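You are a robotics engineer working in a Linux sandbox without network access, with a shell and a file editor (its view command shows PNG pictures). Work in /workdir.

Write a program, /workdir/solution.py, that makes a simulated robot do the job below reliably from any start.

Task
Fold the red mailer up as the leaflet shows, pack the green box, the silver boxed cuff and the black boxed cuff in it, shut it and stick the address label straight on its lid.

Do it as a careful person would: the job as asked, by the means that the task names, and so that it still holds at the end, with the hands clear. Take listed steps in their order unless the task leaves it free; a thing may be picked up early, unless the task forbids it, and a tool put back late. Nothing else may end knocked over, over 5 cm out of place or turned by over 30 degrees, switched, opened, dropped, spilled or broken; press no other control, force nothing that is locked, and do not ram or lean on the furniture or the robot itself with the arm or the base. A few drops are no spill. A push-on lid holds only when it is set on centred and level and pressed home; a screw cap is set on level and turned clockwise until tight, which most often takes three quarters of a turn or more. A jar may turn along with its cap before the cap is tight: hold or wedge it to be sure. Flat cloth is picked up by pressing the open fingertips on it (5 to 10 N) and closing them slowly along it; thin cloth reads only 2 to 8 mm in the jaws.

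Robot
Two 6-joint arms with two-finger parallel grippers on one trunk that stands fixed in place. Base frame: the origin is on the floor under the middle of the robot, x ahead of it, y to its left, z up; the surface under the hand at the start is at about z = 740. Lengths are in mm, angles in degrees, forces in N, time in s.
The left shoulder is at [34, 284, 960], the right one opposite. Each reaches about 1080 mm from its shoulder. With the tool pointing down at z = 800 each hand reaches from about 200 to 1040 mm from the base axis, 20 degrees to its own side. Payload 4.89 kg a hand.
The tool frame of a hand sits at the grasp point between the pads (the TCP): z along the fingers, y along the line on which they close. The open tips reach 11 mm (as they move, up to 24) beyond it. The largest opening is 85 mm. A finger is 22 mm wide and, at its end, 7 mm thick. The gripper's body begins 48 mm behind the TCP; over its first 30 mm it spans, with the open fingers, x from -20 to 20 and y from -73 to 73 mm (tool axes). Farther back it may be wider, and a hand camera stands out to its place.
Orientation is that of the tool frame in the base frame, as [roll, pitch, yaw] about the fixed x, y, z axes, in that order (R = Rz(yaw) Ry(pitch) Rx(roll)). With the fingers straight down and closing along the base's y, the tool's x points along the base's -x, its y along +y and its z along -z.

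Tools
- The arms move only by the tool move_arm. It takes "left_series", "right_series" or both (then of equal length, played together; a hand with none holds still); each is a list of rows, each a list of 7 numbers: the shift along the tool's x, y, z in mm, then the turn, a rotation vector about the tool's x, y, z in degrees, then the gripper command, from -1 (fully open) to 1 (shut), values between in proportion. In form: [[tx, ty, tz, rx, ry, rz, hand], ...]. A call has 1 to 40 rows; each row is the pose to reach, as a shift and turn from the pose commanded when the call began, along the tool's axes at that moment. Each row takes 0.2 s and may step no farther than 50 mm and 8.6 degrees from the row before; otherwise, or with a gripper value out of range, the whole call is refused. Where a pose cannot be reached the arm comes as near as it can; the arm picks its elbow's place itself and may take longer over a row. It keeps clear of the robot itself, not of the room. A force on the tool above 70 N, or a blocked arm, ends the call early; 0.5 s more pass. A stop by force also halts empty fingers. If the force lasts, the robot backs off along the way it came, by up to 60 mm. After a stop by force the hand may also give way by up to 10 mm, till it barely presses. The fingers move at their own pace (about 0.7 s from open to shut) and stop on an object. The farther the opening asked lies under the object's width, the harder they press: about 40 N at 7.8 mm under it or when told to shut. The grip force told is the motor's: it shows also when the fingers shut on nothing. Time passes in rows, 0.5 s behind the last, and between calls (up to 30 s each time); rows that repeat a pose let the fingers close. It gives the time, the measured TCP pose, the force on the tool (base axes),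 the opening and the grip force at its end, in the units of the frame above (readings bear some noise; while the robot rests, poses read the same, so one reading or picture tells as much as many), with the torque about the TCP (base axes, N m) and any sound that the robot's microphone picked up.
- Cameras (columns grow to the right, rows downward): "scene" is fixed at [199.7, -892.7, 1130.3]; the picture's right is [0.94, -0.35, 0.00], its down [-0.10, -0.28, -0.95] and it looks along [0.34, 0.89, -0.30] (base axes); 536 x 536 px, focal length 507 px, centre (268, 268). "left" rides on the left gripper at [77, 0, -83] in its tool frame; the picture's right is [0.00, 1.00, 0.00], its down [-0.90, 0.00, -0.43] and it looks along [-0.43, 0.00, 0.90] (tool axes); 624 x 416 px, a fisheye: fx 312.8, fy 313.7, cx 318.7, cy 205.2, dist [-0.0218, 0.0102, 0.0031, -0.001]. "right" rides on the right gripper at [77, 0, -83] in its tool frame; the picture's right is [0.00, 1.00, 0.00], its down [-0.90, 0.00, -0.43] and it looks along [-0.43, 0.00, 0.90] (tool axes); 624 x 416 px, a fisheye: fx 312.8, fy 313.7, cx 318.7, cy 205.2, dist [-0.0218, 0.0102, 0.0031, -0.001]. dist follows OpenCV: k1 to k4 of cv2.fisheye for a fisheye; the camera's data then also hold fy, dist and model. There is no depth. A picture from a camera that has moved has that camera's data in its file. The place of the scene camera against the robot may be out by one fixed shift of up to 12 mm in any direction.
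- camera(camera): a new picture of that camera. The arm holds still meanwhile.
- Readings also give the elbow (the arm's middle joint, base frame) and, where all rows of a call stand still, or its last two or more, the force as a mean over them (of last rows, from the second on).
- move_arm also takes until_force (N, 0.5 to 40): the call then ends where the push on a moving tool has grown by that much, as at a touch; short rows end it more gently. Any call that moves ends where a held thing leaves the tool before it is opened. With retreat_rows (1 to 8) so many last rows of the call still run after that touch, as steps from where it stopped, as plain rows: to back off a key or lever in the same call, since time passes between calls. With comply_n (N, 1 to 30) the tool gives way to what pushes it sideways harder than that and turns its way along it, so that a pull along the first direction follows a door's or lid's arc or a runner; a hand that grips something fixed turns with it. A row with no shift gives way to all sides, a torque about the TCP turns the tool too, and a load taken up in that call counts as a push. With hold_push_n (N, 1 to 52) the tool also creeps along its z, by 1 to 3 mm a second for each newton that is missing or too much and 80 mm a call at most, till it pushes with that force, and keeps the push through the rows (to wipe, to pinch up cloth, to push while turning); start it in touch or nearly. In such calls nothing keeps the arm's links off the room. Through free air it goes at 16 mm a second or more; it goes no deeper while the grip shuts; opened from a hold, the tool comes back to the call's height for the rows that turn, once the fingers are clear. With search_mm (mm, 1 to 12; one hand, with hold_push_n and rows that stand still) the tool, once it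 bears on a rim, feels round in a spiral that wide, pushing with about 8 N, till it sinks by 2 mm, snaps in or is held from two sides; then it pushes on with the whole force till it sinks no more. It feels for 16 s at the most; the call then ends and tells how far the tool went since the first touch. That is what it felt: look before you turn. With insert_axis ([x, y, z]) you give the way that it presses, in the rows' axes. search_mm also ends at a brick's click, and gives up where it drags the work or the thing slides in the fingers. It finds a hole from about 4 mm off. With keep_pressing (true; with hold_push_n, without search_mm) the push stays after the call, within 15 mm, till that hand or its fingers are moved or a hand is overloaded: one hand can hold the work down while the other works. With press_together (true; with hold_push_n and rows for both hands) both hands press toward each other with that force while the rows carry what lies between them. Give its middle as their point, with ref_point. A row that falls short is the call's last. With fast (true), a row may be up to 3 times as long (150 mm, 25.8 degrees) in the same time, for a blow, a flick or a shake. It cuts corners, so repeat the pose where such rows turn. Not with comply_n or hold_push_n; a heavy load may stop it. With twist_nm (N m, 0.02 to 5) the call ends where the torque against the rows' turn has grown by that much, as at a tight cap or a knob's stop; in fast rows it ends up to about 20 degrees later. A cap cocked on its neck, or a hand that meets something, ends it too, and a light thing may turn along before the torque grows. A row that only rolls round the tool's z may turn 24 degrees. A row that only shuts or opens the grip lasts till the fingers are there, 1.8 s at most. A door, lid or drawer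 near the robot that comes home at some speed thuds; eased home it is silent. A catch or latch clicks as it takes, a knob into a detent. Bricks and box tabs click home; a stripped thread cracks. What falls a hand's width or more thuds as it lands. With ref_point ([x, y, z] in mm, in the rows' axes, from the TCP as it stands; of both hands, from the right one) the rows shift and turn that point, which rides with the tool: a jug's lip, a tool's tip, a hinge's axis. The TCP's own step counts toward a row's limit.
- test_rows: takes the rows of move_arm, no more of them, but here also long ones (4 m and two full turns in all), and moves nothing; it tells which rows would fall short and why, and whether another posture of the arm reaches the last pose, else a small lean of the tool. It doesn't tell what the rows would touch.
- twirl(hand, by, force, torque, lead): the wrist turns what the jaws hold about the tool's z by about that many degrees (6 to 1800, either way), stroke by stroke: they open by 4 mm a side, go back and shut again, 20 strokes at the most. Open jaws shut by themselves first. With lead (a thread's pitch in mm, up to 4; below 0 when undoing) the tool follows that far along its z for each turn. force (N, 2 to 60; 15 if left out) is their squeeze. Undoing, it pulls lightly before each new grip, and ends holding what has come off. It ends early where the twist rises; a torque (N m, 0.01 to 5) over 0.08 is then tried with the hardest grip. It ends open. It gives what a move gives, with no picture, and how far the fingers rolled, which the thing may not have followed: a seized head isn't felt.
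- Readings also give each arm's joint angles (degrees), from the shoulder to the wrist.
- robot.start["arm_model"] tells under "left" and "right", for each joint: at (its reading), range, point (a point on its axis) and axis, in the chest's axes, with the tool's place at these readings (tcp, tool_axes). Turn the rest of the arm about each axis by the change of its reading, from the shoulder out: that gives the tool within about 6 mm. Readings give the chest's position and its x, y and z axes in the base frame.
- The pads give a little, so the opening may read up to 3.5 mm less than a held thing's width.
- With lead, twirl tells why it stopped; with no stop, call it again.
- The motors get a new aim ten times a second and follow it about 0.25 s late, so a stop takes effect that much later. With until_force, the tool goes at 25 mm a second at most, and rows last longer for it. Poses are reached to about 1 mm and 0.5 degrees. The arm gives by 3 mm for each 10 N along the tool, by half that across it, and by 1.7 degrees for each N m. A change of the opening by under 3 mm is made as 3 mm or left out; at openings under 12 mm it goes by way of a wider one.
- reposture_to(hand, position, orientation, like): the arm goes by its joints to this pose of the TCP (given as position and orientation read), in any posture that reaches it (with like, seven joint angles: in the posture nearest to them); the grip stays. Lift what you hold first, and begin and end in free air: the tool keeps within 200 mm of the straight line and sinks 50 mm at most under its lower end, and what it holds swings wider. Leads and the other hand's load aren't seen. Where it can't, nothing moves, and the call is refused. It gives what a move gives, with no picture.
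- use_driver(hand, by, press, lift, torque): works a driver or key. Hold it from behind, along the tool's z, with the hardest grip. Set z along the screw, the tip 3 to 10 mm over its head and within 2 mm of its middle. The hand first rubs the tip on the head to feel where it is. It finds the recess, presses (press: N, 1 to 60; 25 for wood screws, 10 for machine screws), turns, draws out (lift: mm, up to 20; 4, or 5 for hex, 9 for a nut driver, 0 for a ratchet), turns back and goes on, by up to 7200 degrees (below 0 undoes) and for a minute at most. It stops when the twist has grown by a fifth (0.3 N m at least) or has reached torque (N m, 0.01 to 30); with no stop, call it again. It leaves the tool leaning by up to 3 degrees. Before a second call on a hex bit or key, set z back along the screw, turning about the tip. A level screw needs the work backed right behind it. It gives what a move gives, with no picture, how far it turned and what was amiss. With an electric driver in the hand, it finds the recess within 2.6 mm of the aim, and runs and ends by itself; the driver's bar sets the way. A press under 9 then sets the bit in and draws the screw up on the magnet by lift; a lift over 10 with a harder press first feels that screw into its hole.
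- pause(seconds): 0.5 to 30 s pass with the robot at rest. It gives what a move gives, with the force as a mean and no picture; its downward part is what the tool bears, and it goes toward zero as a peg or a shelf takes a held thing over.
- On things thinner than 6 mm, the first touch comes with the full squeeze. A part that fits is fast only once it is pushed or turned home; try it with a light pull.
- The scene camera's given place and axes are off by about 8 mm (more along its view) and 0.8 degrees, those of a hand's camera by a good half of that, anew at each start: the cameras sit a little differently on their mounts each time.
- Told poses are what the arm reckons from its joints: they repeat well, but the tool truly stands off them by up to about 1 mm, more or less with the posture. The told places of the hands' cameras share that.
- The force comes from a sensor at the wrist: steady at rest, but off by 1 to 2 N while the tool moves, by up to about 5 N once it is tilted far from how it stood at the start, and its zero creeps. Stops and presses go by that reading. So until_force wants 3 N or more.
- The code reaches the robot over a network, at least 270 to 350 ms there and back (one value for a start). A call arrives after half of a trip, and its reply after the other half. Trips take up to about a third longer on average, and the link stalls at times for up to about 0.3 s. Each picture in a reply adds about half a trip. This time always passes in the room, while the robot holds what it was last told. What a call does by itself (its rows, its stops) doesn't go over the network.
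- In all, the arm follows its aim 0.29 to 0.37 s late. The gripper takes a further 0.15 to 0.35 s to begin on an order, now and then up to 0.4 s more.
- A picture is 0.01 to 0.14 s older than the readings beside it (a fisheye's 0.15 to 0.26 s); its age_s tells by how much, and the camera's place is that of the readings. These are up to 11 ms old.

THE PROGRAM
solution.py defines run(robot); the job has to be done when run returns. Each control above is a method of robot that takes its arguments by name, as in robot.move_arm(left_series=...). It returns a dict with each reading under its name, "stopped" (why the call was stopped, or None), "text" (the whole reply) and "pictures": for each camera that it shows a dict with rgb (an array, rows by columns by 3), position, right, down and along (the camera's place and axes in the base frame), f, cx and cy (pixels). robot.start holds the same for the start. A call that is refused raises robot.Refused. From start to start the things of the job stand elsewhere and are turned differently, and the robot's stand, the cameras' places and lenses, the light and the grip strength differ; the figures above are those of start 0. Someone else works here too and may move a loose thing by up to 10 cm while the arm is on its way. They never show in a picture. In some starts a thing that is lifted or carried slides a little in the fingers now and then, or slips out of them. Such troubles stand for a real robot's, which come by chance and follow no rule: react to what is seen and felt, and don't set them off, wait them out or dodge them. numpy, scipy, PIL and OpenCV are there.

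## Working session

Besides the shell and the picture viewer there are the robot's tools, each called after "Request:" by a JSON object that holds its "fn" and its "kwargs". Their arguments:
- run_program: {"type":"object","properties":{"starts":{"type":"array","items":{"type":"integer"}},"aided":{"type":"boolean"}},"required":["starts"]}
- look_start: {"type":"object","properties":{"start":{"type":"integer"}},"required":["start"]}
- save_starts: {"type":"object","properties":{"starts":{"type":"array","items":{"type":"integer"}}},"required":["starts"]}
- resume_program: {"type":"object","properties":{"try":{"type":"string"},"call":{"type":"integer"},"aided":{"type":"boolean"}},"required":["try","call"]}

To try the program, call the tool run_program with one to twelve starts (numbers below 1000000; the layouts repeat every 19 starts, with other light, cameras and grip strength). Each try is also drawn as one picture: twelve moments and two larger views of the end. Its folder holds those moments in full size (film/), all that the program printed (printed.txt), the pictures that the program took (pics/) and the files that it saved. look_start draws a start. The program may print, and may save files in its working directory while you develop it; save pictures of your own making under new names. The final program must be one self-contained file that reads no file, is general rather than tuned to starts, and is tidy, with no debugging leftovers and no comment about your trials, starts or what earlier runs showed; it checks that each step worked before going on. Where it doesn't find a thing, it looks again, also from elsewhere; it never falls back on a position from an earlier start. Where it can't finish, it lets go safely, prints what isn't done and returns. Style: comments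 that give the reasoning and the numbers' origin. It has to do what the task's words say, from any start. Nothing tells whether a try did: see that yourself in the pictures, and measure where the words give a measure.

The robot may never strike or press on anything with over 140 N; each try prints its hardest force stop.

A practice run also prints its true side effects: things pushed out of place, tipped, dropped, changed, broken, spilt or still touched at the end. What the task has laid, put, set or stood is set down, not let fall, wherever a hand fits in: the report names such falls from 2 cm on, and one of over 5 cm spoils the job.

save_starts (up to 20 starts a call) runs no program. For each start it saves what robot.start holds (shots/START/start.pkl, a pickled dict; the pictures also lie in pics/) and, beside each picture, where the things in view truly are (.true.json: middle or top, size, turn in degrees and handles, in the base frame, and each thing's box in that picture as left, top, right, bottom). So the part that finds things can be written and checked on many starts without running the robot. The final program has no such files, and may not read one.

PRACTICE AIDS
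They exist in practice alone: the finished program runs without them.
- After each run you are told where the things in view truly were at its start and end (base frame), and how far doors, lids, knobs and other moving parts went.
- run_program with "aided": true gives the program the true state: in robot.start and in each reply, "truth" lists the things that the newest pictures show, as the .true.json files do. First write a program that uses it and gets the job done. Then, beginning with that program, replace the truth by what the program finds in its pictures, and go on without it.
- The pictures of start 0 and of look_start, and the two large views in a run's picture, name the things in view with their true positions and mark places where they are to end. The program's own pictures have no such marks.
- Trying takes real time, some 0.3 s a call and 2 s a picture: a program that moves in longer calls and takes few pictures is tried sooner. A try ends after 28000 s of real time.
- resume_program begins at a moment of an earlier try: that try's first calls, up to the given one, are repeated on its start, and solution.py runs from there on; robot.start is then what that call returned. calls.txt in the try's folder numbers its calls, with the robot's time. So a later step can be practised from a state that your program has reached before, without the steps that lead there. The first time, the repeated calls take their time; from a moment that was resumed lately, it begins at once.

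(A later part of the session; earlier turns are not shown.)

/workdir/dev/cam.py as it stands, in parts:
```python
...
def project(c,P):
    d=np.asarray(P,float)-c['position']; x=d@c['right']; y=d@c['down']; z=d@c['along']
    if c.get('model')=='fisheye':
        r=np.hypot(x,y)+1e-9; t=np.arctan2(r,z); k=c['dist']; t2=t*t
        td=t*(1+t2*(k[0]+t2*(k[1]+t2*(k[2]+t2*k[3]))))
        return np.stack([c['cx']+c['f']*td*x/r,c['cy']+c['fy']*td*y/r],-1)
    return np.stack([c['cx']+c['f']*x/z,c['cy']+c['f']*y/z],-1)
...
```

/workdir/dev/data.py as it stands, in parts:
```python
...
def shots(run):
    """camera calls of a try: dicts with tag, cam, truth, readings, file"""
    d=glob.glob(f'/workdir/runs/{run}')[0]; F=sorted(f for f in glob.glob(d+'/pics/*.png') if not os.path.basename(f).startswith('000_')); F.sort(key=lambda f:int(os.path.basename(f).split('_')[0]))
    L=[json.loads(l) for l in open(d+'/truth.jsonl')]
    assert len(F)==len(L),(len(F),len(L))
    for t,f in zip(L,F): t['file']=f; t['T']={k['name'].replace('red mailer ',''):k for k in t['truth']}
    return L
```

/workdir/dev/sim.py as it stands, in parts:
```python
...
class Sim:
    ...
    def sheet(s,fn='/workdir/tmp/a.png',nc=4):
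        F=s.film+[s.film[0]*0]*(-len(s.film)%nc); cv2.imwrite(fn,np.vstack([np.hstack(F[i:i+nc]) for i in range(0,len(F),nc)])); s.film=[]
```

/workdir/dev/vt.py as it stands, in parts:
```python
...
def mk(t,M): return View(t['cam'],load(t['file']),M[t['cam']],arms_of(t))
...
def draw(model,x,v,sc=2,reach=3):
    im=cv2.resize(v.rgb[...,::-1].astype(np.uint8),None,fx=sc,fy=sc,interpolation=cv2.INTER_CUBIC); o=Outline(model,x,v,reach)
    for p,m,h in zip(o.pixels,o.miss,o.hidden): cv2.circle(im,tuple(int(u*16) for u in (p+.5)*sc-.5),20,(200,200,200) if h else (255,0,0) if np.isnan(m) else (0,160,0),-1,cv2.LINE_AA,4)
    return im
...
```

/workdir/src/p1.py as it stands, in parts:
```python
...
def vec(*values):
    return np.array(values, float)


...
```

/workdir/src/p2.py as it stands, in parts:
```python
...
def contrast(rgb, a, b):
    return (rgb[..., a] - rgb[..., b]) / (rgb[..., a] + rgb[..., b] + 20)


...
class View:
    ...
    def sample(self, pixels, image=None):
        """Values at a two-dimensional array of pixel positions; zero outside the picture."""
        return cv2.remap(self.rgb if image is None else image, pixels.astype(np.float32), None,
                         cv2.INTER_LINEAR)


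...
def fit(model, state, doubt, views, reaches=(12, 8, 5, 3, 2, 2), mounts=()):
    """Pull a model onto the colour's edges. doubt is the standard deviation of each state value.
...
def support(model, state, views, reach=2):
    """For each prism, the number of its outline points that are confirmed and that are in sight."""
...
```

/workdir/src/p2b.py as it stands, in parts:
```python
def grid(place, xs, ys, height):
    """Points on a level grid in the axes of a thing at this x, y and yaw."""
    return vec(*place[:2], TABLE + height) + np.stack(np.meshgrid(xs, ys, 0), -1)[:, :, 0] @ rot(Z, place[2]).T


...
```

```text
truly, parts that move: red mailer left lid wing turns from 90 (shut) to 0 (open) degrees: 0 at the start, -0.3 to 166.8 on the way, 89.3 at the end; red mailer left back ear turns from 90 (shut) to 0 (open) degrees: 0 at the start, -40 to 162.5 on the way, 89.6 at the end; red mailer lid turns from 90 (shut) to 0 (open) degrees: -0 at the start, -60.3 to 91.5 on the way, 91.5 at the end; red mailer back wall turns from 90 (shut) to 0 (open) degrees: -0 at the start, -0 to 162.2 on the way, 90.6 at the end; red mailer left outer wall turns from 90 (shut) to 0 (open) degrees: -0 at the start, -0 to 90.3 on the way, 89.7 at the end; red mailer left wall top turns from 90 (shut) to 0 (open) degrees: 0 at the start, 0 to 99 on the way, 91.8 at the end; red mailer right inner wall turns from 90 (shut) to 0 (open) degrees: 0 at the start, 0 to 110.8 on the way, 86 at the end; red mailer tuck flap turns from 90 (shut) to 0 (open) degrees: -0 at the start, -0.1 to 114.7 on the way, 88.2 at the end
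The mailer is folded, packed, shut and labelled.
end 1157.0 calls 635

start 65: the program ran to its end; ended at 1279 s after 703 calls; force stops 2, the hardest at 82 N; side effects: none; picture: runs/107_start65/film.png
truly, at the start (base frame, mm): red mailer middle [398.0, 69.0, 741.0], turned -110.0 degrees; green box middle [373.0, 382.0, 751.0], turned 106.0 degrees; red mailer inside top [401.0, 67.0, 743.0], turned -110.0 degrees; boxed cuff middle [654.0, -167.0, 774.0], turned -14.0 degrees; boxed cuff middle [561.0, -337.0, 774.0], turned 150.0 degrees; address label middle [583.0, 359.0, 815.0], turned -103.0 degrees; label feeder middle [616.0, 352.0, 777.0], turned -103.0 degrees; red mailer left inner wall middle [478.0, 293.0, 741.0], turned to 0.0 degrees (shut 90.0, open 0.0); red mailer left wall top middle [464.0, 253.0, 741.0], turned to 0.0 degrees (shut 90.0, open 0.0); red mailer right lid wing middle [551.0, -127.0, 741.0], turned to 0.0 degrees (shut 90.0, open 0.0); red mailer left outer wall middle [449.0, 213.0, 741.0], turned to -0.0 degrees (shut 90.0, open 0.0); red mailer left back ear middle [544.0, 165.0, 741.0], turned to 0.0 degrees (shut 90.0, open 0.0); red mailer tuck flap middle [690.0, -37.0, 741.0], turned to -0.0 degrees (shut 90.0, open 0.0); red mailer left front ear middle [347.0, 236.0, 741.0], turned to -0.0 degrees (shut 90.0, open 0.0); red mailer lid middle [596.0, -3.0, 741.0], turned to -0.0 degrees (shut 90.0, open 0.0); red mailer right back ear middle [448.0, -99.0, 741.0], turned to 0.0 degrees (shut 90.0, open 0.0)
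truly, at the end (base frame, mm): address label middle [506.0, -100.0, 820.0], turned -89.0 degrees; red mailer right wall top middle [507.0, -185.0, 820.0], turned to 92.4 degrees (shut 90.0, open 0.0); red mailer lid middle [507.0, -75.0, 818.0], turned to 91.5 degrees (shut 90.0, open 0.0); red mailer right lid wing middle [509.0, -177.0, 788.0], turned to 89.3 degrees (shut 90.0, open 0.0); red mailer right inner wall middle [507.0, -181.0, 781.0], turned to 87.1 degrees (shut 90.0, open 0.0); red mailer right outer wall middle [507.0, -188.0, 781.0], turned to 89.7 degrees (shut 90.0, open 0.0); red mailer back wall middle [572.0, -75.0, 781.0], turned to 90.6 degrees (shut 90.0, open 0.0); red mailer tuck flap middle [443.0, -75.0, 780.0], turned to 88.2 degrees (shut 90.0, open 0.0); red mailer front wall middle [439.0, -75.0, 781.0], turned to 89.4 degrees (shut 90.0, open 0.0); red mailer left wall top middle [506.0, 35.0, 820.0], turned to 93.1 degrees (shut 90.0, open 0.0); red mailer left lid wing middle [508.0, 27.0, 788.0], turned to 89.3 degrees (shut 90.0, open 0.0); red mailer left inner wall middle [506.0, 31.0, 781.0], turned to 86.3 degrees (shut 90.0, open 0.0); red mailer left outer wall middle [506.0, 39.0, 781.0], turned to 89.7 degrees (shut 90.0, open 0.0); label feeder middle [616.0, 352.0, 777.0], turned -103.0 degrees; mailer leaflet middle [885.0, 118.0, 873.0], turned -96.0 degrees
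truly, parts that move: red mailer left inner wall turns from 90 (shut) to 0 (open) degrees: 0 at the start, 0 to 100.3 on the way, 86.3 at the end; red mailer left wall top turns from 90 (shut) to 0 (open) degrees: 0 at the start, 0 to 99.2 on the way, 93.1 at the end; red mailer right lid wing turns from 90 (shut) to 0 (open) degrees: 0 at the start, -19.8 to 167.8 on the way, 89.3 at the end; red mailer left outer wall turns from 90 (shut) to 0 (open) degrees: -0 at the start, -0 to 90.3 on the way, 89.7 at the end; red mailer left back ear turns from 90 (shut) to 0 (open) degrees: 0 at the start, -78.8 to 164.4 on the way, 89.6 at the end; red mailer tuck flap turns from 90 (shut) to 0 (open) degrees: -0 at the start, -0 to 114.9 on the way, 88.2 at the end; red mailer left front ear turns from 90 (shut) to 0 (open) degrees: -0 at the start, -78.9 to 166.1 on the way, 89.6 at the end; red mailer lid turns from 90 (shut) to 0 (open) degrees: -0 at the start, -61.1 to 91.5 on the way, 91.5 at the end
fold_side: stopped in row 7 (right hand): the force on the tool passed its limit at 71 N (the readings are from after the stop); the commanded pose is now the measured one
fold_side: stopped in row 8 (left hand): the force on the tool passed its limit at 82 N (the readings are from after the stop); the commanded pose is now the measured one
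The mailer is folded, packed, shut and labelled.
end 1278.1 calls 703

start 79: the program ran to its end; ended at 1162 s after 614 calls; force stops 0; side effects: none; picture: runs/107_start79/film.png
truly, at the start (base frame, mm): red mailer middle [439.0, 45.0, 741.0], turned -102.0 degrees; green box middle [515.0, 413.0, 751.0], turned -2.0 degrees; red mailer inside top [443.0, 45.0, 743.0], turned -102.0 degrees; boxed cuff middle [692.0, -239.0, 774.0], turned -17.0 degrees; boxed cuff middle [536.0, -299.0, 774.0], turned -179.0 degrees; address label middle [727.0, 339.0, 815.0], turned -86.0 degrees; label feeder middle [760.0, 341.0, 777.0], turned -86.0 degrees; red mailer right lid wing middle [618.0, -127.0, 741.0], turned to 0.0 degrees (shut 90.0, open 0.0); red mailer right back ear middle [513.0, -113.0, 741.0], turned to 0.0 degrees (shut 90.0, open 0.0); red mailer lid middle [645.0, 3.0, 741.0], turned to -0.0 degrees (shut 90.0, open 0.0); red mailer back wall middle [543.0, 24.0, 741.0], turned to -0.0 degrees (shut 90.0, open 0.0); red mailer right outer wall middle [408.0, -104.0, 741.0], turned to -0.0 degrees (shut 90.0, open 0.0); red mailer right wall top middle [399.0, -146.0, 741.0], turned to 0.0 degrees (shut 90.0, open 0.0); red mailer left lid wing middle [672.0, 132.0, 741.0], turned to 0.0 degrees (shut 90.0, open 0.0); red mailer right inner wall middle [390.0, -188.0, 741.0], turned to 0.0 degrees (shut 90.0, open 0.0); red mailer tuck flap middle [744.0, -18.0, 741.0], turned to -0.0 degrees (shut 90.0, open 0.0)
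truly, at the end (base frame, mm): address label middle [510.0, -100.0, 820.0], turned -88.0 degrees; red mailer right wall top middle [511.0, -186.0, 820.0], turned to 93.1 degrees (shut 90.0, open 0.0); red mailer lid middle [510.0, -76.0, 818.0], turned to 91.5 degrees (shut 90.0, open 0.0); red mailer right lid wing middle [513.0, -177.0, 788.0], turned to 90.9 degrees (shut 90.0, open 0.0); red mailer right inner wall middle [511.0, -182.0, 781.0], turned to 86.3 degrees (shut 90.0, open 0.0); red mailer right outer wall middle [511.0, -189.0, 781.0], turned to 89.7 degrees (shut 90.0, open 0.0); red mailer back wall middle [575.0, -75.0, 781.0], turned to 90.6 degrees (shut 90.0, open 0.0); red mailer tuck flap middle [446.0, -77.0, 780.0], turned to 88.2 degrees (shut 90.0, open 0.0); red mailer front wall middle [442.0, -77.0, 781.0], turned to 89.4 degrees (shut 90.0, open 0.0); red mailer left wall top middle [507.0, 34.0, 820.0], turned to 92.8 degrees (shut 90.0, open 0.0); red mailer left lid wing middle [509.0, 27.0, 788.0], turned to 89.3 degrees (shut 90.0, open 0.0); red mailer left inner wall middle [508.0, 31.0, 781.0], turned to 86.7 degrees (shut 90.0, open 0.0); red mailer left outer wall middle [507.0, 38.0, 781.0], turned to 89.7 degrees (shut 90.0, open 0.0); label feeder middle [760.0, 341.0, 777.0], turned -86.0 degrees
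truly, parts that move: red mailer right lid wing turns from 90 (shut) to 0 (open) degrees: 0 at the start, -19.1 to 172 on the way, 90.9 at the end; red mailer right back ear turns from 90 (shut) to 0 (open) degrees: 0 at the start, -78.8 to 160.7 on the way, 89.6 at the end; red mailer lid turns from 90 (shut) to 0 (open) degrees: -0 at the start, -61.3 to 91.5 on the way, 91.5 at the end; red mailer back wall turns from 90 (shut) to 0 (open) degrees: -0 at the start, -0 to 162.3 on the way, 90.6 at the end; red mailer right outer wall turns from 90 (shut) to 0 (open) degrees: -0 at the start, -0 to 90.3 on the way, 89.7 at the end; red mailer right wall top turns from 90 (shut) to 0 (open) degrees: 0 at the start, 0 to 94.4 on the way, 93.1 at the end; red mailer left lid wing turns from 90 (shut) to 0 (open) degrees: 0 at the start, 0 to 168.9 on the way, 89.3 at the end; red mailer right inner wall turns from 90 (shut) to 0 (open) degrees: 0 at the start, 0 to 110.9 on the way, 86.3 at the end
The mailer is folded, packed, shut and labelled.
end 1160.9 calls 614

start 82: the program ran to its end; ended at 1122 s after 618 calls; force stops 0; side effects: none; picture: runs/107_start82/film.png
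truly, at the start (base frame, mm): red mailer middle [340.0, 24.0, 741.0], turned -101.0 degrees; green box middle [358.0, 446.0, 751.0], turned -142.0 degrees; red mailer inside top [344.0, 23.0, 743.0], turned -101.0 degrees; boxed cuff middle [720.0, -99.0, 774.0], turned -102.0 degrees; boxed cuff middle [538.0, -266.0, 774.0], turned -115.0 degrees; address label middle [562.0, 357.0, 815.0], turned -81.0 degrees; label feeder middle [594.0, 362.0, 777.0], turned -81.0 degrees; red mailer right lid wing middle [523.0, -145.0, 741.0], turned to 0.0 degrees (shut 90.0, open 0.0); red mailer tuck flap middle [646.0, -34.0, 741.0], turned to -0.0 degrees (shut 90.0, open 0.0); red mailer left inner wall middle [385.0, 258.0, 741.0], turned to 0.0 degrees (shut 90.0, open 0.0); red mailer left back ear middle [469.0, 142.0, 741.0], turned to 0.0 degrees (shut 90.0, open 0.0); red mailer lid middle [547.0, -15.0, 741.0], turned to -0.0 degrees (shut 90.0, open 0.0); red mailer left lid wing middle [572.0, 114.0, 741.0], turned to 0.0 degrees (shut 90.0, open 0.0); red mailer left wall top middle [377.0, 216.0, 741.0], turned to 0.0 degrees (shut 90.0, open 0.0); mailer leaflet middle [898.0, 42.0, 873.0], turned -86.0 degrees; red mailer left outer wall middle [369.0, 174.0, 741.0], turned to -0.0 degrees (shut 90.0, open 0.0)
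truly, at the end (base frame, mm): red mailer middle [505.0, -76.0, 741.0], turned -89.0 degrees; address label middle [506.0, -101.0, 820.0], turned -89.0 degrees; red mailer right wall top middle [506.0, -186.0, 820.0], turned to 94.1 degrees (shut 90.0, open 0.0); red mailer lid middle [506.0, -76.0, 818.0], turned to 91.5 degrees (shut 90.0, open 0.0); red mailer right lid wing middle [508.0, -178.0, 788.0], turned to 89.3 degrees (shut 90.0, open 0.0); red mailer right inner wall middle [506.0, -182.0, 781.0], turned to 85.3 degrees (shut 90.0, open 0.0); red mailer right outer wall middle [506.0, -189.0, 781.0], turned to 89.7 degrees (shut 90.0, open 0.0); red mailer back wall middle [571.0, -75.0, 781.0], turned to 90.6 degrees (shut 90.0, open 0.0); red mailer tuck flap middle [441.0, -76.0, 780.0], turned to 88.2 degrees (shut 90.0, open 0.0); red mailer front wall middle [438.0, -76.0, 781.0], turned to 89.4 degrees (shut 90.0, open 0.0); red mailer left wall top middle [504.0, 35.0, 820.0], turned to 93.2 degrees (shut 90.0, open 0.0); red mailer left lid wing middle [506.0, 27.0, 788.0], turned to 89.3 degrees (shut 90.0, open 0.0); red mailer left inner wall middle [504.0, 31.0, 781.0], turned to 86.3 degrees (shut 90.0, open 0.0); red mailer left outer wall middle [504.0, 38.0, 781.0], turned to 89.7 degrees (shut 90.0, open 0.0); label feeder middle [594.0, 362.0, 777.0], turned -81.0 degrees; mailer leaflet middle [898.0, 42.0, 873.0], turned -86.0 degrees
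truly, parts that move: red mailer right lid wing turns from 90 (shut) to 0 (open) degrees: 0 at the start, -19.7 to 170.2 on the way, 89.3 at the end; red mailer tuck flap turns from 90 (shut) to 0 (open) degrees: -0 at the start, -0 to 116.4 on the way, 88.2 at the end; red mailer left inner wall turns from 90 (shut) to 0 (open) degrees: 0 at the start, 0 to 109 on the way, 86.3 at the end; red mailer left back ear turns from 90 (shut) to 0 (open) degrees: 0 at the start, -78.8 to 166.5 on the way, 89.6 at the end; red mailer lid turns from 90 (shut) to 0 (open) degrees: -0 at the start, -62.2 to 91.5 on the way, 91.5 at the end; red mailer left lid wing turns from 90 (shut) to 0 (open) degrees: 0 at the start, 0 to 169.8 on the way, 89.3 at the end; red mailer left wall top turns from 90 (shut) to 0 (open) degrees: 0 at the start, 0 to 99.3 on the way, 93.2 at the end; red mailer left outer wall turns from 90 (shut) to 0 (open) degrees: -0 at the start, -0 to 90.3 on the way, 89.7 at the end
The mailer is folded, packed, shut and labelled.
end 1121.5 calls 618

start 86: the program ran to its end; ended at 1161 s after 644 calls; force stops 1, the hardest at 70 N; side effects: none; picture: runs/107_start86/film.png
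truly, at the start (base frame, mm): red mailer middle [361.0, 38.0, 741.0], turned -86.0 degrees; green box middle [432.0, 396.0, 751.0], turned 25.0 degrees; red mailer inside top [365.0, 38.0, 743.0], turned -86.0 degrees; boxed cuff middle [677.0, -226.0, 774.0], turned -75.0 degrees; boxed cuff middle [404.0, -318.0, 774.0], turned -76.0 degrees; address label middle [588.0, 347.0, 815.0], turned -97.0 degrees; label feeder middle [621.0, 343.0, 777.0], turned -97.0 degrees; red mailer right back ear middle [476.0, -94.0, 741.0], turned to 0.0 degrees (shut 90.0, open 0.0); red mailer right inner wall middle [379.0, -200.0, 741.0], turned to 0.0 degrees (shut 90.0, open 0.0); red mailer right lid wing middle [581.0, -78.0, 741.0], turned to 0.0 degrees (shut 90.0, open 0.0); red mailer right wall top middle [375.0, -158.0, 741.0], turned to 0.0 degrees (shut 90.0, open 0.0); red mailer right outer wall middle [372.0, -115.0, 741.0], turned to -0.0 degrees (shut 90.0, open 0.0); red mailer back wall middle [467.0, 46.0, 741.0], turned to -0.0 degrees (shut 90.0, open 0.0); red mailer right front ear middle [267.0, -110.0, 741.0], turned to -0.0 degrees (shut 90.0, open 0.0); red mailer left lid wing middle [561.0, 185.0, 741.0], turned to 0.0 degrees (shut 90.0, open 0.0); red mailer lid middle [571.0, 53.0, 741.0], turned to -0.0 degrees (shut 90.0, open 0.0)
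truly, at the end (base frame, mm): address label middle [508.0, -98.0, 820.0], turned -89.0 degrees; red mailer right wall top middle [508.0, -184.0, 820.0], turned to 93.1 degrees (shut 90.0, open 0.0); red mailer lid middle [508.0, -74.0, 818.0], turned to 91.5 degrees (shut 90.0, open 0.0); red mailer right lid wing middle [510.0, -176.0, 788.0], turned to 89.3 degrees (shut 90.0, open 0.0); red mailer right inner wall middle [508.0, -180.0, 781.0], turned to 86.4 degrees (shut 90.0, open 0.0); red mailer right outer wall middle [508.0, -188.0, 781.0], turned to 89.7 degrees (shut 90.0, open 0.0); red mailer back wall middle [573.0, -74.0, 781.0], turned to 90.6 degrees (shut 90.0, open 0.0); red mailer tuck flap middle [444.0, -74.0, 780.0], turned to 88.2 degrees (shut 90.0, open 0.0); red mailer front wall middle [440.0, -74.0, 781.0], turned to 89.4 degrees (shut 90.0, open 0.0); red mailer left wall top middle [507.0, 36.0, 820.0], turned to 92.7 degrees (shut 90.0, open 0.0); red mailer left lid wing middle [508.0, 28.0, 788.0], turned to 89.3 degrees (shut 90.0, open 0.0); red mailer left inner wall middle [507.0, 32.0, 781.0], turned to 86.8 degrees (shut 90.0, open 0.0); red mailer left outer wall middle [507.0, 39.0, 781.0], turned to 89.7 degrees (shut 90.0, open 0.0); label feeder middle [621.0, 343.0, 777.0], turned -97.0 degrees; mailer leaflet middle [895.0, 25.0, 873.0], turned -88.0 degrees
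truly, parts that move: red mailer right back ear turns from 90 (shut) to 0 (open) degrees: 0 at the start, -78.8 to 159.3 on the way, 89.6 at the end; red mailer right inner wall turns from 90 (shut) to 0 (open) degrees: 0 at the start, 0 to 110.8 on the way, 86.4 at the end; red mailer right lid wing turns from 90 (shut) to 0 (open) degrees: 0 at the start, -19.4 to 169.4 on the way, 89.3 at the end; red mailer right wall top turns from 90 (shut) to 0 (open) degrees: 0 at the start, 0 to 94.9 on the way, 93.1 at the end; red mailer right outer wall turns from 90 (shut) to 0 (open) degrees: -0 at the start, -0 to 90.3 on the way, 89.7 at the end; red mailer back wall turns from 90 (shut) to 0 (open) degrees: -0 at the start, -0 to 162.2 on the way, 90.6 at the end; red mailer right front ear turns from 90 (shut) to 0 (open) degrees: -0 at the start, -78.8 to 165.9 on the way, 89.6 at the end; red mailer left lid wing turns from 90 (shut) to 0 (open) degrees: 0 at the start, 0 to 168.8 on the way, 89.3 at the end
raise_front: stopped in row 37 (right hand): the force on the tool passed its limit at 70 N (the readings are from after the stop); the commanded pose is now the measured one
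raise_front: creases out of place: {'front': 60}
The mailer is folded, packed, shut and labelled.
end 1160.7 calls 644

start 87: the program ran to its end; ended at 1102 s after 602 calls; force stops 0; side effects: none; picture: runs/107_start87/film.png
truly, at the start (base frame, mm): red mailer middle [437.0, -4.0, 741.0], turned -101.0 degrees; green box middle [396.0, 329.0, 751.0], turned 152.0 degrees; red mailer inside top [441.0, -5.0, 743.0], turned -101.0 degrees; boxed cuff middle [596.0, -295.0, 774.0], turned 2.0 degrees; boxed cuff middle [716.0, -250.0, 774.0], turned 167.0 degrees; address label middle [692.0, 261.0, 815.0], turned -74.0 degrees; label feeder middle [724.0, 270.0, 777.0], turned -74.0 degrees; red mailer right lid wing middle [619.0, -174.0, 741.0], turned to 0.0 degrees (shut 90.0, open 0.0); red mailer left lid wing middle [669.0, 85.0, 741.0], turned to 0.0 degrees (shut 90.0, open 0.0); red mailer right back ear middle [513.0, -162.0, 741.0], turned to 0.0 degrees (shut 90.0, open 0.0); red mailer left back ear middle [567.0, 113.0, 741.0], turned to 0.0 degrees (shut 90.0, open 0.0); red mailer left inner wall middle [482.0, 229.0, 741.0], turned to 0.0 degrees (shut 90.0, open 0.0); red mailer left wall top middle [474.0, 188.0, 741.0], turned to 0.0 degrees (shut 90.0, open 0.0); red mailer right wall top middle [400.0, -197.0, 741.0], turned to 0.0 degrees (shut 90.0, open 0.0); red mailer right inner wall middle [392.0, -238.0, 741.0], turned to 0.0 degrees (shut 90.0, open 0.0); red mailer right outer wall middle [408.0, -155.0, 741.0], turned to -0.0 degrees (shut 90.0, open 0.0)
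truly, at the end (base frame, mm): red mailer middle [511.0, -74.0, 741.0], turned -90.0 degrees; address label middle [692.0, 261.0, 815.0], turned -74.0 degrees; red mailer left wall top middle [510.0, 36.0, 820.0], turned to 92.9 degrees (shut 90.0, open 0.0); red mailer left outer wall middle [510.0, 40.0, 781.0], turned to 89.7 degrees (shut 90.0, open 0.0); red mailer left inner wall middle [510.0, 33.0, 781.0], turned to 86.6 degrees (shut 90.0, open 0.0); label feeder middle [724.0, 270.0, 777.0], turned -74.0 degrees; red mailer lid middle [511.0, -74.0, 818.0], turned to 91.1 degrees (shut 90.0, open 0.0); red mailer right wall top middle [512.0, -184.0, 820.0], turned to 93.2 degrees (shut 90.0, open 0.0); red mailer back wall middle [577.0, -73.0, 781.0], turned to 91.0 degrees (shut 90.0, open 0.0); red mailer front wall middle [444.0, -74.0, 781.0], turned to 89.3 degrees (shut 90.0, open 0.0); red mailer right lid wing middle [513.0, -176.0, 788.0], turned to 89.3 degrees (shut 90.0, open 0.0); red mailer right outer wall middle [512.0, -187.0, 781.0], turned to 89.7 degrees (shut 90.0, open 0.0); red mailer right inner wall middle [512.0, -180.0, 781.0], turned to 86.3 degrees (shut 90.0, open 0.0)
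truly, parts that move: red mailer right lid wing turns from 90 (shut) to 0 (open) degrees: 0 at the start, -18.9 to 170.2 on the way, 89.3 at the end; red mailer left lid wing turns from 90 (shut) to 0 (open) degrees: 0 at the start, 0 to 168.4 on the way, 90.9 at the end; red mailer right back ear turns from 90 (shut) to 0 (open) degrees: 0 at the start, -78.8 to 160.1 on the way, 89.6 at the end; red mailer left back ear turns from 90 (shut) to 0 (open) degrees: 0 at the start, -40.4 to 164 on the way, 89.6 at the end; red mailer left inner wall turns from 90 (shut) to 0 (open) degrees: 0 at the start, 0 to 109.4 on the way, 86.6 at the end; red mailer left wall top turns from 90 (shut) to 0 (open) degrees: 0 at the start, 0 to 99.1 on the way, 92.9 at the end; red mailer right wall top turns from 90 (shut) to 0 (open) degrees: 0 at the start, 0 to 94.8 on the way, 93.2 at the end; red mailer right inner wall turns from 90 (shut) to 0 (open) degrees: 0 at the start, 0 to 110.8 on the way, 86.3 at the end
peel: the label is not where it was
peel: the label is not where it was
peel: the label is not where it was
Stopped: the label is not where it was. Not done: stick the label on.
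end 1101.3 calls 602

start 89: the program ran to its end; ended at 1145 s after 620 calls; force stops 0; side effects: none; picture: runs/107_start89/film.png
truly, at the start (base frame, mm): red mailer middle [466.0, 92.0, 741.0], turned -99.0 degrees; green box middle [406.0, 416.0, 751.0], turned -115.0 degrees; red mailer inside top [469.0, 92.0, 743.0], turned -99.0 degrees; boxed cuff middle [611.0, -147.0, 774.0], turned -9.0 degrees; boxed cuff middle [808.0, -237.0, 774.0], turned -97.0 degrees; address label middle [641.0, 377.0, 815.0], turned -109.0 degrees; red mailer right back ear middle [546.0, -63.0, 741.0], turned to 0.0 degrees (shut 90.0, open 0.0); red mailer left inner wall middle [504.0, 327.0, 741.0], turned to 0.0 degrees (shut 90.0, open 0.0); red mailer left wall top middle [497.0, 285.0, 741.0], turned to 0.0 degrees (shut 90.0, open 0.0); red mailer right lid wing middle [652.0, -72.0, 741.0], turned to 0.0 degrees (shut 90.0, open 0.0); red mailer left outer wall middle [490.0, 243.0, 741.0], turned to -0.0 degrees (shut 90.0, open 0.0); label feeder middle [672.0, 366.0, 777.0], turned -109.0 degrees; red mailer right outer wall middle [441.0, -59.0, 741.0], turned to -0.0 degrees (shut 90.0, open 0.0); red mailer right wall top middle [434.0, -101.0, 741.0], turned to 0.0 degrees (shut 90.0, open 0.0); red mailer right inner wall middle [427.0, -143.0, 741.0], turned to 0.0 degrees (shut 90.0, open 0.0); red mailer back wall middle [570.0, 75.0, 741.0], turned to -0.0 degrees (shut 90.0, open 0.0)
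truly, at the end (base frame, mm): address label middle [505.0, -101.0, 820.0], turned -89.0 degrees; red mailer right wall top middle [505.0, -186.0, 820.0], turned to 93.8 degrees (shut 90.0, open 0.0); red mailer lid middle [504.0, -76.0, 818.0], turned to 91.5 degrees (shut 90.0, open 0.0); red mailer right lid wing middle [506.0, -178.0, 788.0], turned to 89.3 degrees (shut 90.0, open 0.0); red mailer right inner wall middle [504.0, -182.0, 781.0], turned to 85.7 degrees (shut 90.0, open 0.0); red mailer right outer wall middle [505.0, -189.0, 781.0], turned to 89.7 degrees (shut 90.0, open 0.0); red mailer back wall middle [569.0, -75.0, 781.0], turned to 90.6 degrees (shut 90.0, open 0.0); red mailer tuck flap middle [439.0, -77.0, 780.0], turned to 88.2 degrees (shut 90.0, open 0.0); red mailer front wall middle [436.0, -77.0, 781.0], turned to 89.4 degrees (shut 90.0, open 0.0); red mailer left wall top middle [501.0, 34.0, 820.0], turned to 92.7 degrees (shut 90.0, open 0.0); red mailer left lid wing middle [503.0, 26.0, 788.0], turned to 91.0 degrees (shut 90.0, open 0.0); red mailer left inner wall middle [502.0, 31.0, 781.0], turned to 86.8 degrees (shut 90.0, open 0.0); red mailer left outer wall middle [501.0, 38.0, 781.0], turned to 89.7 degrees (shut 90.0, open 0.0); label feeder middle [672.0, 366.0, 777.0], turned -109.0 degrees
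truly, parts that move: red mailer right back ear turns from 90 (shut) to 0 (open) degrees: 0 at the start, -78.8 to 158.3 on the way, 89.6 at the end; red mailer left inner wall turns from 90 (shut) to 0 (open) degrees: 0 at the start, 0 to 109.9 on the way, 86.8 at the end; red mailer left wall top turns from 90 (shut) to 0 (open) degrees: 0 at the start, 0 to 98.9 on the way, 92.7 at the end; red mailer right lid wing turns from 90 (shut) to 0 (open) degrees: 0 at the start, -19.2 to 170.5 on the way, 89.3 at the end; red mailer left outer wall turns from 90 (shut) to 0 (open) degrees: -0 at the start, -0 to 90.3 on the way, 89.7 at the end; red mailer right outer wall turns from 90 (shut) to 0 (open) degrees: -0 at the start, -0 to 90.3 on the way, 89.7 at the end; red mailer right wall top turns from 90 (shut) to 0 (open) degrees: 0 at the start, 0 to 94.8 on the way, 93.8 at the end; red mailer right inner wall turns from 90 (shut) to 0 (open) degrees: 0 at the start, 0 to 110.8 on the way, 85.7 at the end
The mailer is folded, packed, shut and labelled.
end 1144.0 calls 620

start 93: the program ran to its end; ended at 1101 s after 616 calls; force stops 0; side effects: none; picture: runs/107_start93/film.png
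truly, at the start (base frame, mm): red mailer middle [439.0, 121.0, 741.0], turned -74.0 degrees; green box middle [465.0, 478.0, 751.0], turned -92.0 degrees; red mailer inside top [442.0, 122.0, 743.0], turned -74.0 degrees; boxed cuff middle [627.0, -159.0, 774.0], turned 122.0 degrees; boxed cuff middle [600.0, -274.0, 774.0], turned 5.0 degrees; address label middle [663.0, 391.0, 815.0], turned -80.0 degrees; label feeder middle [695.0, 396.0, 777.0], turned -80.0 degrees; red mailer left lid wing middle [604.0, 306.0, 741.0], turned to 0.0 degrees (shut 90.0, open 0.0); red mailer left back ear middle [500.0, 284.0, 741.0], turned to 0.0 degrees (shut 90.0, open 0.0); red mailer left inner wall middle [372.0, 349.0, 741.0], turned to 0.0 degrees (shut 90.0, open 0.0); red mailer right inner wall middle [505.0, -108.0, 741.0], turned to 0.0 degrees (shut 90.0, open 0.0); red mailer left wall top middle [384.0, 309.0, 741.0], turned to 0.0 degrees (shut 90.0, open 0.0); red mailer right wall top middle [493.0, -68.0, 741.0], turned to 0.0 degrees (shut 90.0, open 0.0); red mailer right back ear middle [578.0, 15.0, 741.0], turned to 0.0 degrees (shut 90.0, open 0.0); red mailer left outer wall middle [396.0, 267.0, 741.0], turned to -0.0 degrees (shut 90.0, open 0.0); red mailer right outer wall middle [481.0, -26.0, 741.0], turned to -0.0 degrees (shut 90.0, open 0.0)
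truly, at the end (base frame, mm): address label middle [512.0, -101.0, 820.0], turned -89.0 degrees; red mailer right wall top middle [514.0, -187.0, 820.0], turned to 94.4 degrees (shut 90.0, open 0.0); red mailer lid middle [512.0, -77.0, 818.0], turned to 91.5 degrees (shut 90.0, open 0.0); red mailer right lid wing middle [515.0, -179.0, 788.0], turned to 89.3 degrees (shut 90.0, open 0.0); red mailer right inner wall middle [514.0, -183.0, 781.0], turned to 85.0 degrees (shut 90.0, open 0.0); red mailer right outer wall middle [514.0, -190.0, 781.0], turned to 89.7 degrees (shut 90.0, open 0.0); red mailer back wall middle [577.0, -75.0, 781.0], turned to 90.6 degrees (shut 90.0, open 0.0); red mailer tuck flap middle [447.0, -78.0, 780.0], turned to 88.2 degrees (shut 90.0, open 0.0); red mailer front wall middle [444.0, -78.0, 781.0], turned to 89.4 degrees (shut 90.0, open 0.0); red mailer left wall top middle [508.0, 34.0, 820.0], turned to 92.7 degrees (shut 90.0, open 0.0); red mailer left lid wing middle [510.0, 25.0, 788.0], turned to 90.7 degrees (shut 90.0, open 0.0); red mailer left inner wall middle [508.0, 30.0, 781.0], turned to 86.7 degrees (shut 90.0, open 0.0); red mailer left outer wall middle [508.0, 37.0, 781.0], turned to 89.7 degrees (shut 90.0, open 0.0); label feeder middle [695.0, 396.0, 777.0], turned -80.0 degrees
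truly, parts that move: red mailer left lid wing turns from 90 (shut) to 0 (open) degrees: 0 at the start, -0.3 to 168.5 on the way, 90.7 at the end; red mailer left back ear turns from 90 (shut) to 0 (open) degrees: 0 at the start, -39.7 to 163.4 on the way, 89.6 at the end; red mailer left inner wall turns from 90 (shut) to 0 (open) degrees: 0 at the start, 0 to 108.8 on the way, 86.7 at the end; red mailer right inner wall turns from 90 (shut) to 0 (open) degrees: 0 at the start, 0 to 110.7 on the way, 85 at the end; red mailer left wall top turns from 90 (shut) to 0 (open) degrees: 0 at the start, 0 to 99.1 on the way, 92.7 at the end; red mailer right wall top turns from 90 (shut) to 0 (open) degrees: 0 at the start, 0 to 94.8 on the way, 94.4 at the end; red mailer right back ear turns from 90 (shut) to 0 (open) degrees: 0 at the start, -78.8 to 161 on the way, 89.6 at the end; red mailer left outer wall turns from 90 (shut) to 0 (open) degrees: -0 at the start, -0 to 90.3 on the way, 89.7 at the end
The mailer is folded, packed, shut and labelled.
end 1100.4 calls 616

start 85: the program ran to its end; ended at 1205 s after 706 calls; force stops 0; side effects: none; picture: runs/107_start85/film.png
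truly, at the start (base frame, mm): red mailer middle [384.0, -28.0, 741.0], turned -95.0 degrees; green box middle [304.0, 323.0, 751.0], turned -159.0 degrees; red mailer inside top [388.0, -28.0, 743.0], turned -95.0 degrees; boxed cuff middle [571.0, -386.0, 774.0], turned 15.0 degrees; boxed cuff middle [318.0, -381.0, 774.0], turned -151.0 degrees; address label middle [547.0, 260.0, 815.0], turned -72.0 degrees; label feeder middle [579.0, 270.0, 777.0], turned -72.0 degrees; red mailer left back ear middle [501.0, 102.0, 741.0], turned to 0.0 degrees (shut 90.0, open 0.0); red mailer left lid wing middle [606.0, 85.0, 741.0], turned to 0.0 degrees (shut 90.0, open 0.0); red mailer right back ear middle [475.0, -177.0, 741.0], turned to 0.0 degrees (shut 90.0, open 0.0); red mailer right inner wall middle [362.0, -265.0, 741.0], turned to 0.0 degrees (shut 90.0, open 0.0); red mailer right lid wing middle [582.0, -178.0, 741.0], turned to 0.0 degrees (shut 90.0, open 0.0); red mailer right wall top middle [366.0, -223.0, 741.0], turned to 0.0 degrees (shut 90.0, open 0.0); red mailer left wall top middle [402.0, 167.0, 741.0], turned to 0.0 degrees (shut 90.0, open 0.0); red mailer left outer wall middle [398.0, 125.0, 741.0], turned to -0.0 degrees (shut 90.0, open 0.0); red mailer left inner wall middle [406.0, 209.0, 741.0], turned to 0.0 degrees (shut 90.0, open 0.0)
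truly, at the end (base frame, mm): address label middle [510.0, -102.0, 820.0], turned -88.0 degrees; red mailer right wall top middle [511.0, -186.0, 820.0], turned to 94.2 degrees (shut 90.0, open 0.0); red mailer lid middle [511.0, -76.0, 818.0], turned to 91.5 degrees (shut 90.0, open 0.0); red mailer right lid wing middle [513.0, -179.0, 788.0], turned to 89.3 degrees (shut 90.0, open 0.0); red mailer right inner wall middle [511.0, -183.0, 781.0], turned to 85.3 degrees (shut 90.0, open 0.0); red mailer right outer wall middle [511.0, -190.0, 781.0], turned to 89.7 degrees (shut 90.0, open 0.0); red mailer back wall middle [576.0, -75.0, 781.0], turned to 90.6 degrees (shut 90.0, open 0.0); red mailer tuck flap middle [446.0, -77.0, 780.0], turned to 88.2 degrees (shut 90.0, open 0.0); red mailer front wall middle [443.0, -77.0, 781.0], turned to 89.4 degrees (shut 90.0, open 0.0); red mailer left wall top middle [508.0, 34.0, 820.0], turned to 92.8 degrees (shut 90.0, open 0.0); red mailer left lid wing middle [510.0, 26.0, 788.0], turned to 89.3 degrees (shut 90.0, open 0.0); red mailer left inner wall middle [508.0, 30.0, 781.0], turned to 86.7 degrees (shut 90.0, open 0.0); red mailer left outer wall middle [508.0, 37.0, 781.0], turned to 89.7 degrees (shut 90.0, open 0.0); label feeder middle [579.0, 270.0, 777.0], turned -72.0 degrees; mailer leaflet middle [894.0, -80.0, 873.0], turned -87.0 degrees
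truly, parts that move: red mailer left back ear turns from 90 (shut) to 0 (open) degrees: 0 at the start, -78.8 to 165.5 on the way, 89.6 at the end; red mailer left lid wing turns from 90 (shut) to 0 (open) degrees: 0 at the start, 0 to 167.9 on the way, 89.3 at the end; red mailer right back ear turns from 90 (shut) to 0 (open) degrees: 0 at the start, -78.8 to 160.6 on the way, 89.6 at the end; red mailer right inner wall turns from 90 (shut) to 0 (open) degrees: 0 at the start, 0 to 110.7 on the way, 85.3 at the end; red mailer right lid wing turns from 90 (shut) to 0 (open) degrees: 0 at the start, -19.3 to 170.9 on the way, 89.3 at the end; red mailer right wall top turns from 90 (shut) to 0 (open) degrees: 0 at the start, 0 to 94.8 on the way, 94.2 at the end; red mailer left wall top turns from 90 (shut) to 0 (open) degrees: 0 at the start, 0 to 99.1 on the way, 92.8 at the end; red mailer left outer wall turns from 90 (shut) to 0 (open) degrees: -0 at the start, -0 to 90.3 on the way, 89.7 at the end
the green box slipped out
The mailer is folded, packed, shut and labelled.
end 1204.0 calls 706

start 91: the program ran to its end; ended at 1161 s after 621 calls; force stops 0; side effects: none; picture: runs/107_start91/film.png
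truly, at the start (base frame, mm): red mailer middle [425.0, 14.0, 741.0], turned -80.0 degrees; green box middle [415.0, 380.0, 751.0], turned -72.0 degrees; red mailer inside top [429.0, 14.0, 743.0], turned -80.0 degrees; boxed cuff middle [688.0, -419.0, 774.0], turned 96.0 degrees; boxed cuff middle [712.0, -228.0, 774.0], turned -120.0 degrees; address label middle [648.0, 276.0, 815.0], turned -69.0 degrees; label feeder middle [679.0, 288.0, 777.0], turned -69.0 degrees; red mailer left lid wing middle [609.0, 181.0, 741.0], turned to 0.0 degrees (shut 90.0, open 0.0); red mailer left back ear middle [503.0, 170.0, 741.0], turned to 0.0 degrees (shut 90.0, open 0.0); red mailer right back ear middle [553.0, -106.0, 741.0], turned to 0.0 degrees (shut 90.0, open 0.0); red mailer lid middle [632.0, 51.0, 741.0], turned to -0.0 degrees (shut 90.0, open 0.0); red mailer right inner wall middle [468.0, -221.0, 741.0], turned to 0.0 degrees (shut 90.0, open 0.0); red mailer right wall top middle [460.0, -179.0, 741.0], turned to 0.0 degrees (shut 90.0, open 0.0); red mailer left inner wall middle [383.0, 248.0, 741.0], turned to 0.0 degrees (shut 90.0, open 0.0); red mailer left wall top middle [390.0, 206.0, 741.0], turned to 0.0 degrees (shut 90.0, open 0.0); red mailer tuck flap middle [732.0, 69.0, 741.0], turned to -0.0 degrees (shut 90.0, open 0.0)
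truly, at the end (base frame, mm): address label middle [513.0, -102.0, 820.0], turned -89.0 degrees; red mailer right wall top middle [513.0, -187.0, 820.0], turned to 93.9 degrees (shut 90.0, open 0.0); red mailer lid middle [513.0, -77.0, 818.0], turned to 91.5 degrees (shut 90.0, open 0.0); red mailer right lid wing middle [514.0, -179.0, 788.0], turned to 89.3 degrees (shut 90.0, open 0.0); red mailer right inner wall middle [513.0, -183.0, 781.0], turned to 85.5 degrees (shut 90.0, open 0.0); red mailer right outer wall middle [513.0, -191.0, 781.0], turned to 89.7 degrees (shut 90.0, open 0.0); red mailer back wall middle [578.0, -77.0, 781.0], turned to 90.6 degrees (shut 90.0, open 0.0); red mailer tuck flap middle [448.0, -77.0, 780.0], turned to 88.2 degrees (shut 90.0, open 0.0); red mailer front wall middle [445.0, -78.0, 781.0], turned to 89.4 degrees (shut 90.0, open 0.0); red mailer left wall top middle [511.0, 33.0, 820.0], turned to 92.7 degrees (shut 90.0, open 0.0); red mailer left lid wing middle [513.0, 25.0, 788.0], turned to 89.3 degrees (shut 90.0, open 0.0); red mailer left inner wall middle [511.0, 29.0, 781.0], turned to 86.8 degrees (shut 90.0, open 0.0); red mailer left outer wall middle [511.0, 36.0, 781.0], turned to 89.7 degrees (shut 90.0, open 0.0); label feeder middle [679.0, 288.0, 777.0], turned -69.0 degrees; mailer leaflet middle [967.0, -35.0, 873.0], turned -90.0 degrees
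truly, parts that move: red mailer left lid wing turns from 90 (shut) to 0 (open) degrees: 0 at the start, 0 to 166.1 on the way, 89.3 at the end; red mailer left back ear turns from 90 (shut) to 0 (open) degrees: 0 at the start, -78.8 to 163.4 on the way, 89.6 at the end; red mailer right back ear turns from 90 (shut) to 0 (open) degrees: 0 at the start, -78.8 to 160.4 on the way, 89.6 at the end; red mailer lid turns from 90 (shut) to 0 (open) degrees: -0 at the start, -60.4 to 91.5 on the way, 91.5 at the end; red mailer right inner wall turns from 90 (shut) to 0 (open) degrees: 0 at the start, 0 to 110.7 on the way, 85.5 at the end; red mailer right wall top turns from 90 (shut) to 0 (open) degrees: 0 at the start, 0 to 94.7 on the way, 93.9 at the end; red mailer left inner wall turns from 90 (shut) to 0 (open) degrees: 0 at the start, 0 to 108.4 on the way, 86.8 at the end; red mailer left wall top turns from 90 (shut) to 0 (open) degrees: 0 at the start, 0 to 99.1 on the way, 92.7 at the end
The mailer is folded, packed, shut and labelled.
end 1159.8 calls 621
```

```bash
cd /workdir && python dev/sumlog.py 107 | grep -v "^   LABEL\|worst" | cut -c1-170; grep -A9 "== peel" runs/107_start87/log.txt | head -10 | cut -c1-150; cd dev; cat > lab.py <<'E'
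from cufset import *
ims=[]
for d in sorted(glob.glob('/workdir/runs/107*')):
    run=os.path.basename(d); L=shots(run); S=[json.loads(l) for l in open(d+'/state.jsonl')][-1]; M={k:np.array(v) for k,v in S['mounts'].items()}
    t=[t for t in L if t['tag'].endswith('peel')][0]; k=[k for u in L if 'find_label' in u['tag'] for k in u['truth'] if k['name']=='address label'][0]
    v=mk(t,M); v.rgb=v.rgb*np.array(S['gains']['left'],np.float32); place=vec(*k['centre'][:2],k['yaw']+90); m=sheet(75)
    seen=fit(m,place,vec(8,8,3),[v]); c,s=support(m,seen,[v],4); g=np.linspace(-40,40,20); rgb=v.sample(v.project(grid(place,g,g,75)))
    print(run,seen-place,c.sum(),s.sum(),np.percentile(rgb.min(-1),[30,60,90]),np.median(contrast(rgb,0,2)).round(2))
    if run[-2:] in('87','86'): ims.append(draw(m,seen,v,1,4))
cv2.imwrite('/tmp/a.png',np.hstack(ims))
E
python lab.py
```

```text
# 107_start61
# 107_start65
   latch -1 | !! latch(-1,): stopped in row 7 (right hand): the force on the tool passed its limit at 71 N (the readings are from after the stop); the commanded pos
   latch -1 | !! fold_side(-1,): stopped in row 7 (right hand): the force on the tool passed its limit at 71 N (the readings are from after the stop); the commanded
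   latch 1 | !! latch(1,): stopped in row 8 (left hand): the force on the tool passed its limit at 82 N (the readings are from after the stop); the commanded pose 
   latch 1 | !! fold_side(1,): stopped in row 8 (left hand): the force on the tool passed its limit at 82 N (the readings are from after the stop); the commanded p
   bring green box | FIND t=793.1 green box [385.6 438.2 107.9] shine=0.81 -> green box err=[ -2.4 -10.8] -0.1
# 107_start75
# 107_start78
# 107_start79
# 107_start82
# 107_start85
# 107_start86
   raise_front  | !! raise_front(): stopped in row 37 (right hand): the force on the tool passed its limit at 70 N (the readings are from after the stop); the commanded
# 107_start87
   peel  | !! peel(): the label is not where it was
   peel  | !! peel(): the label is not where it was
   peel  | !! peel(): the label is not where it was
   peel  | !! label(): the label is not where it was
# 107_start89
# 107_start91
# 107_start93
== peel  t=1014.1 call=541
  t=1016.3 label/peel l n=6 p=[ 540.1  300.8 1019.8] F=[0.2 0.1 0.1] gap=84.8    
  t=1018.6 label/peel/find_label/viewpoints/rise l n=2 p=[ 541.   299.6 1064.4] F=[ 0.2  0.3 -0.4] gap=84.8    
  t=1020.4 label/peel/find_label/viewpoints l n=4 p=[ 681.3  309.7 1063.6] F=[0.1 0.3 1.1] gap=84.8    
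LABEL t=1020.4 find_label [692.5 258.7  15.8] true [('address label', [692.0, 261.0, 815.0], -74.0)]
  t=1022.6 label/peel l n=3 p=[692.9 258.5 958.7] F=[ 0.4  0.  -0.2] gap=84.8    
  t=1025.1 label/peel/find_label/viewpoints/rise l n=3 p=[ 692.8  258.8 1063.5] F=[-0.1  0.  -0.1] gap=84.8    
  t=1026.5 label/peel/find_label/viewpoints l n=2 p=[ 680.9  310.  1064.5] F=[-0.2 -0.2  0.3] gap=84.8    
LABEL t=1026.5 find_label [692.4 258.6  15.9] true [('address label', [692.0, 261.0, 815.0], -74.0)]
  t=1032.0 label/peel l n=17 p=[607.7 193.9 873.5] F=[ 1.7 -0.5  0.4] gap=24.0    
107_start61 [-1.5 -0.   0.1] 249.0 253.0 [198.5 223.3 230.1] 0.05
107_start65 [-0.8 -0.8  0.2] 236.0 242.0 [234.4 251.6 252.2] 0.03
107_start75 [-4.1  0.3  0.6] 229.0 233.0 [251.5 253.5 254.3] 0.01
107_start78 [-1.  -1.1  0.6] 241.0 241.0 [233.6 248.4 251.3] -0.0
107_start79 [-0.3  0.5 -0.2] 238.0 244.0 [230.5 242.  244. ] 0.02
107_start82 [-0.3 -1.  -0.4] 247.0 251.0 [234.8 250.8 253.1] 0.01
107_start85 [-0.2  1.  -0.5] 236.0 240.0 [199.4 221.1 224.7] 0.01
107_start86 [-0.4 -1.5  0.1] 234.0 246.0 [204.4 230.5 235.6] 0.04
107_start87 [ 3.9 -0.9  0.1] 21.0 136.0 [181.3 201.7 207.5] 0.1
107_start89 [-1.9 -1.1  0.3] 236.0 239.0 [197.6 218.5 222.1] 0.01
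107_start91 [0.  0.7 0.5] 240.0 243.0 [237.4 243.4 243.5] 0.02
107_start93 [-2.2 -0.3 -0.1] 228.0 231.0 [220.3 241.8 246.1] 0.03
```

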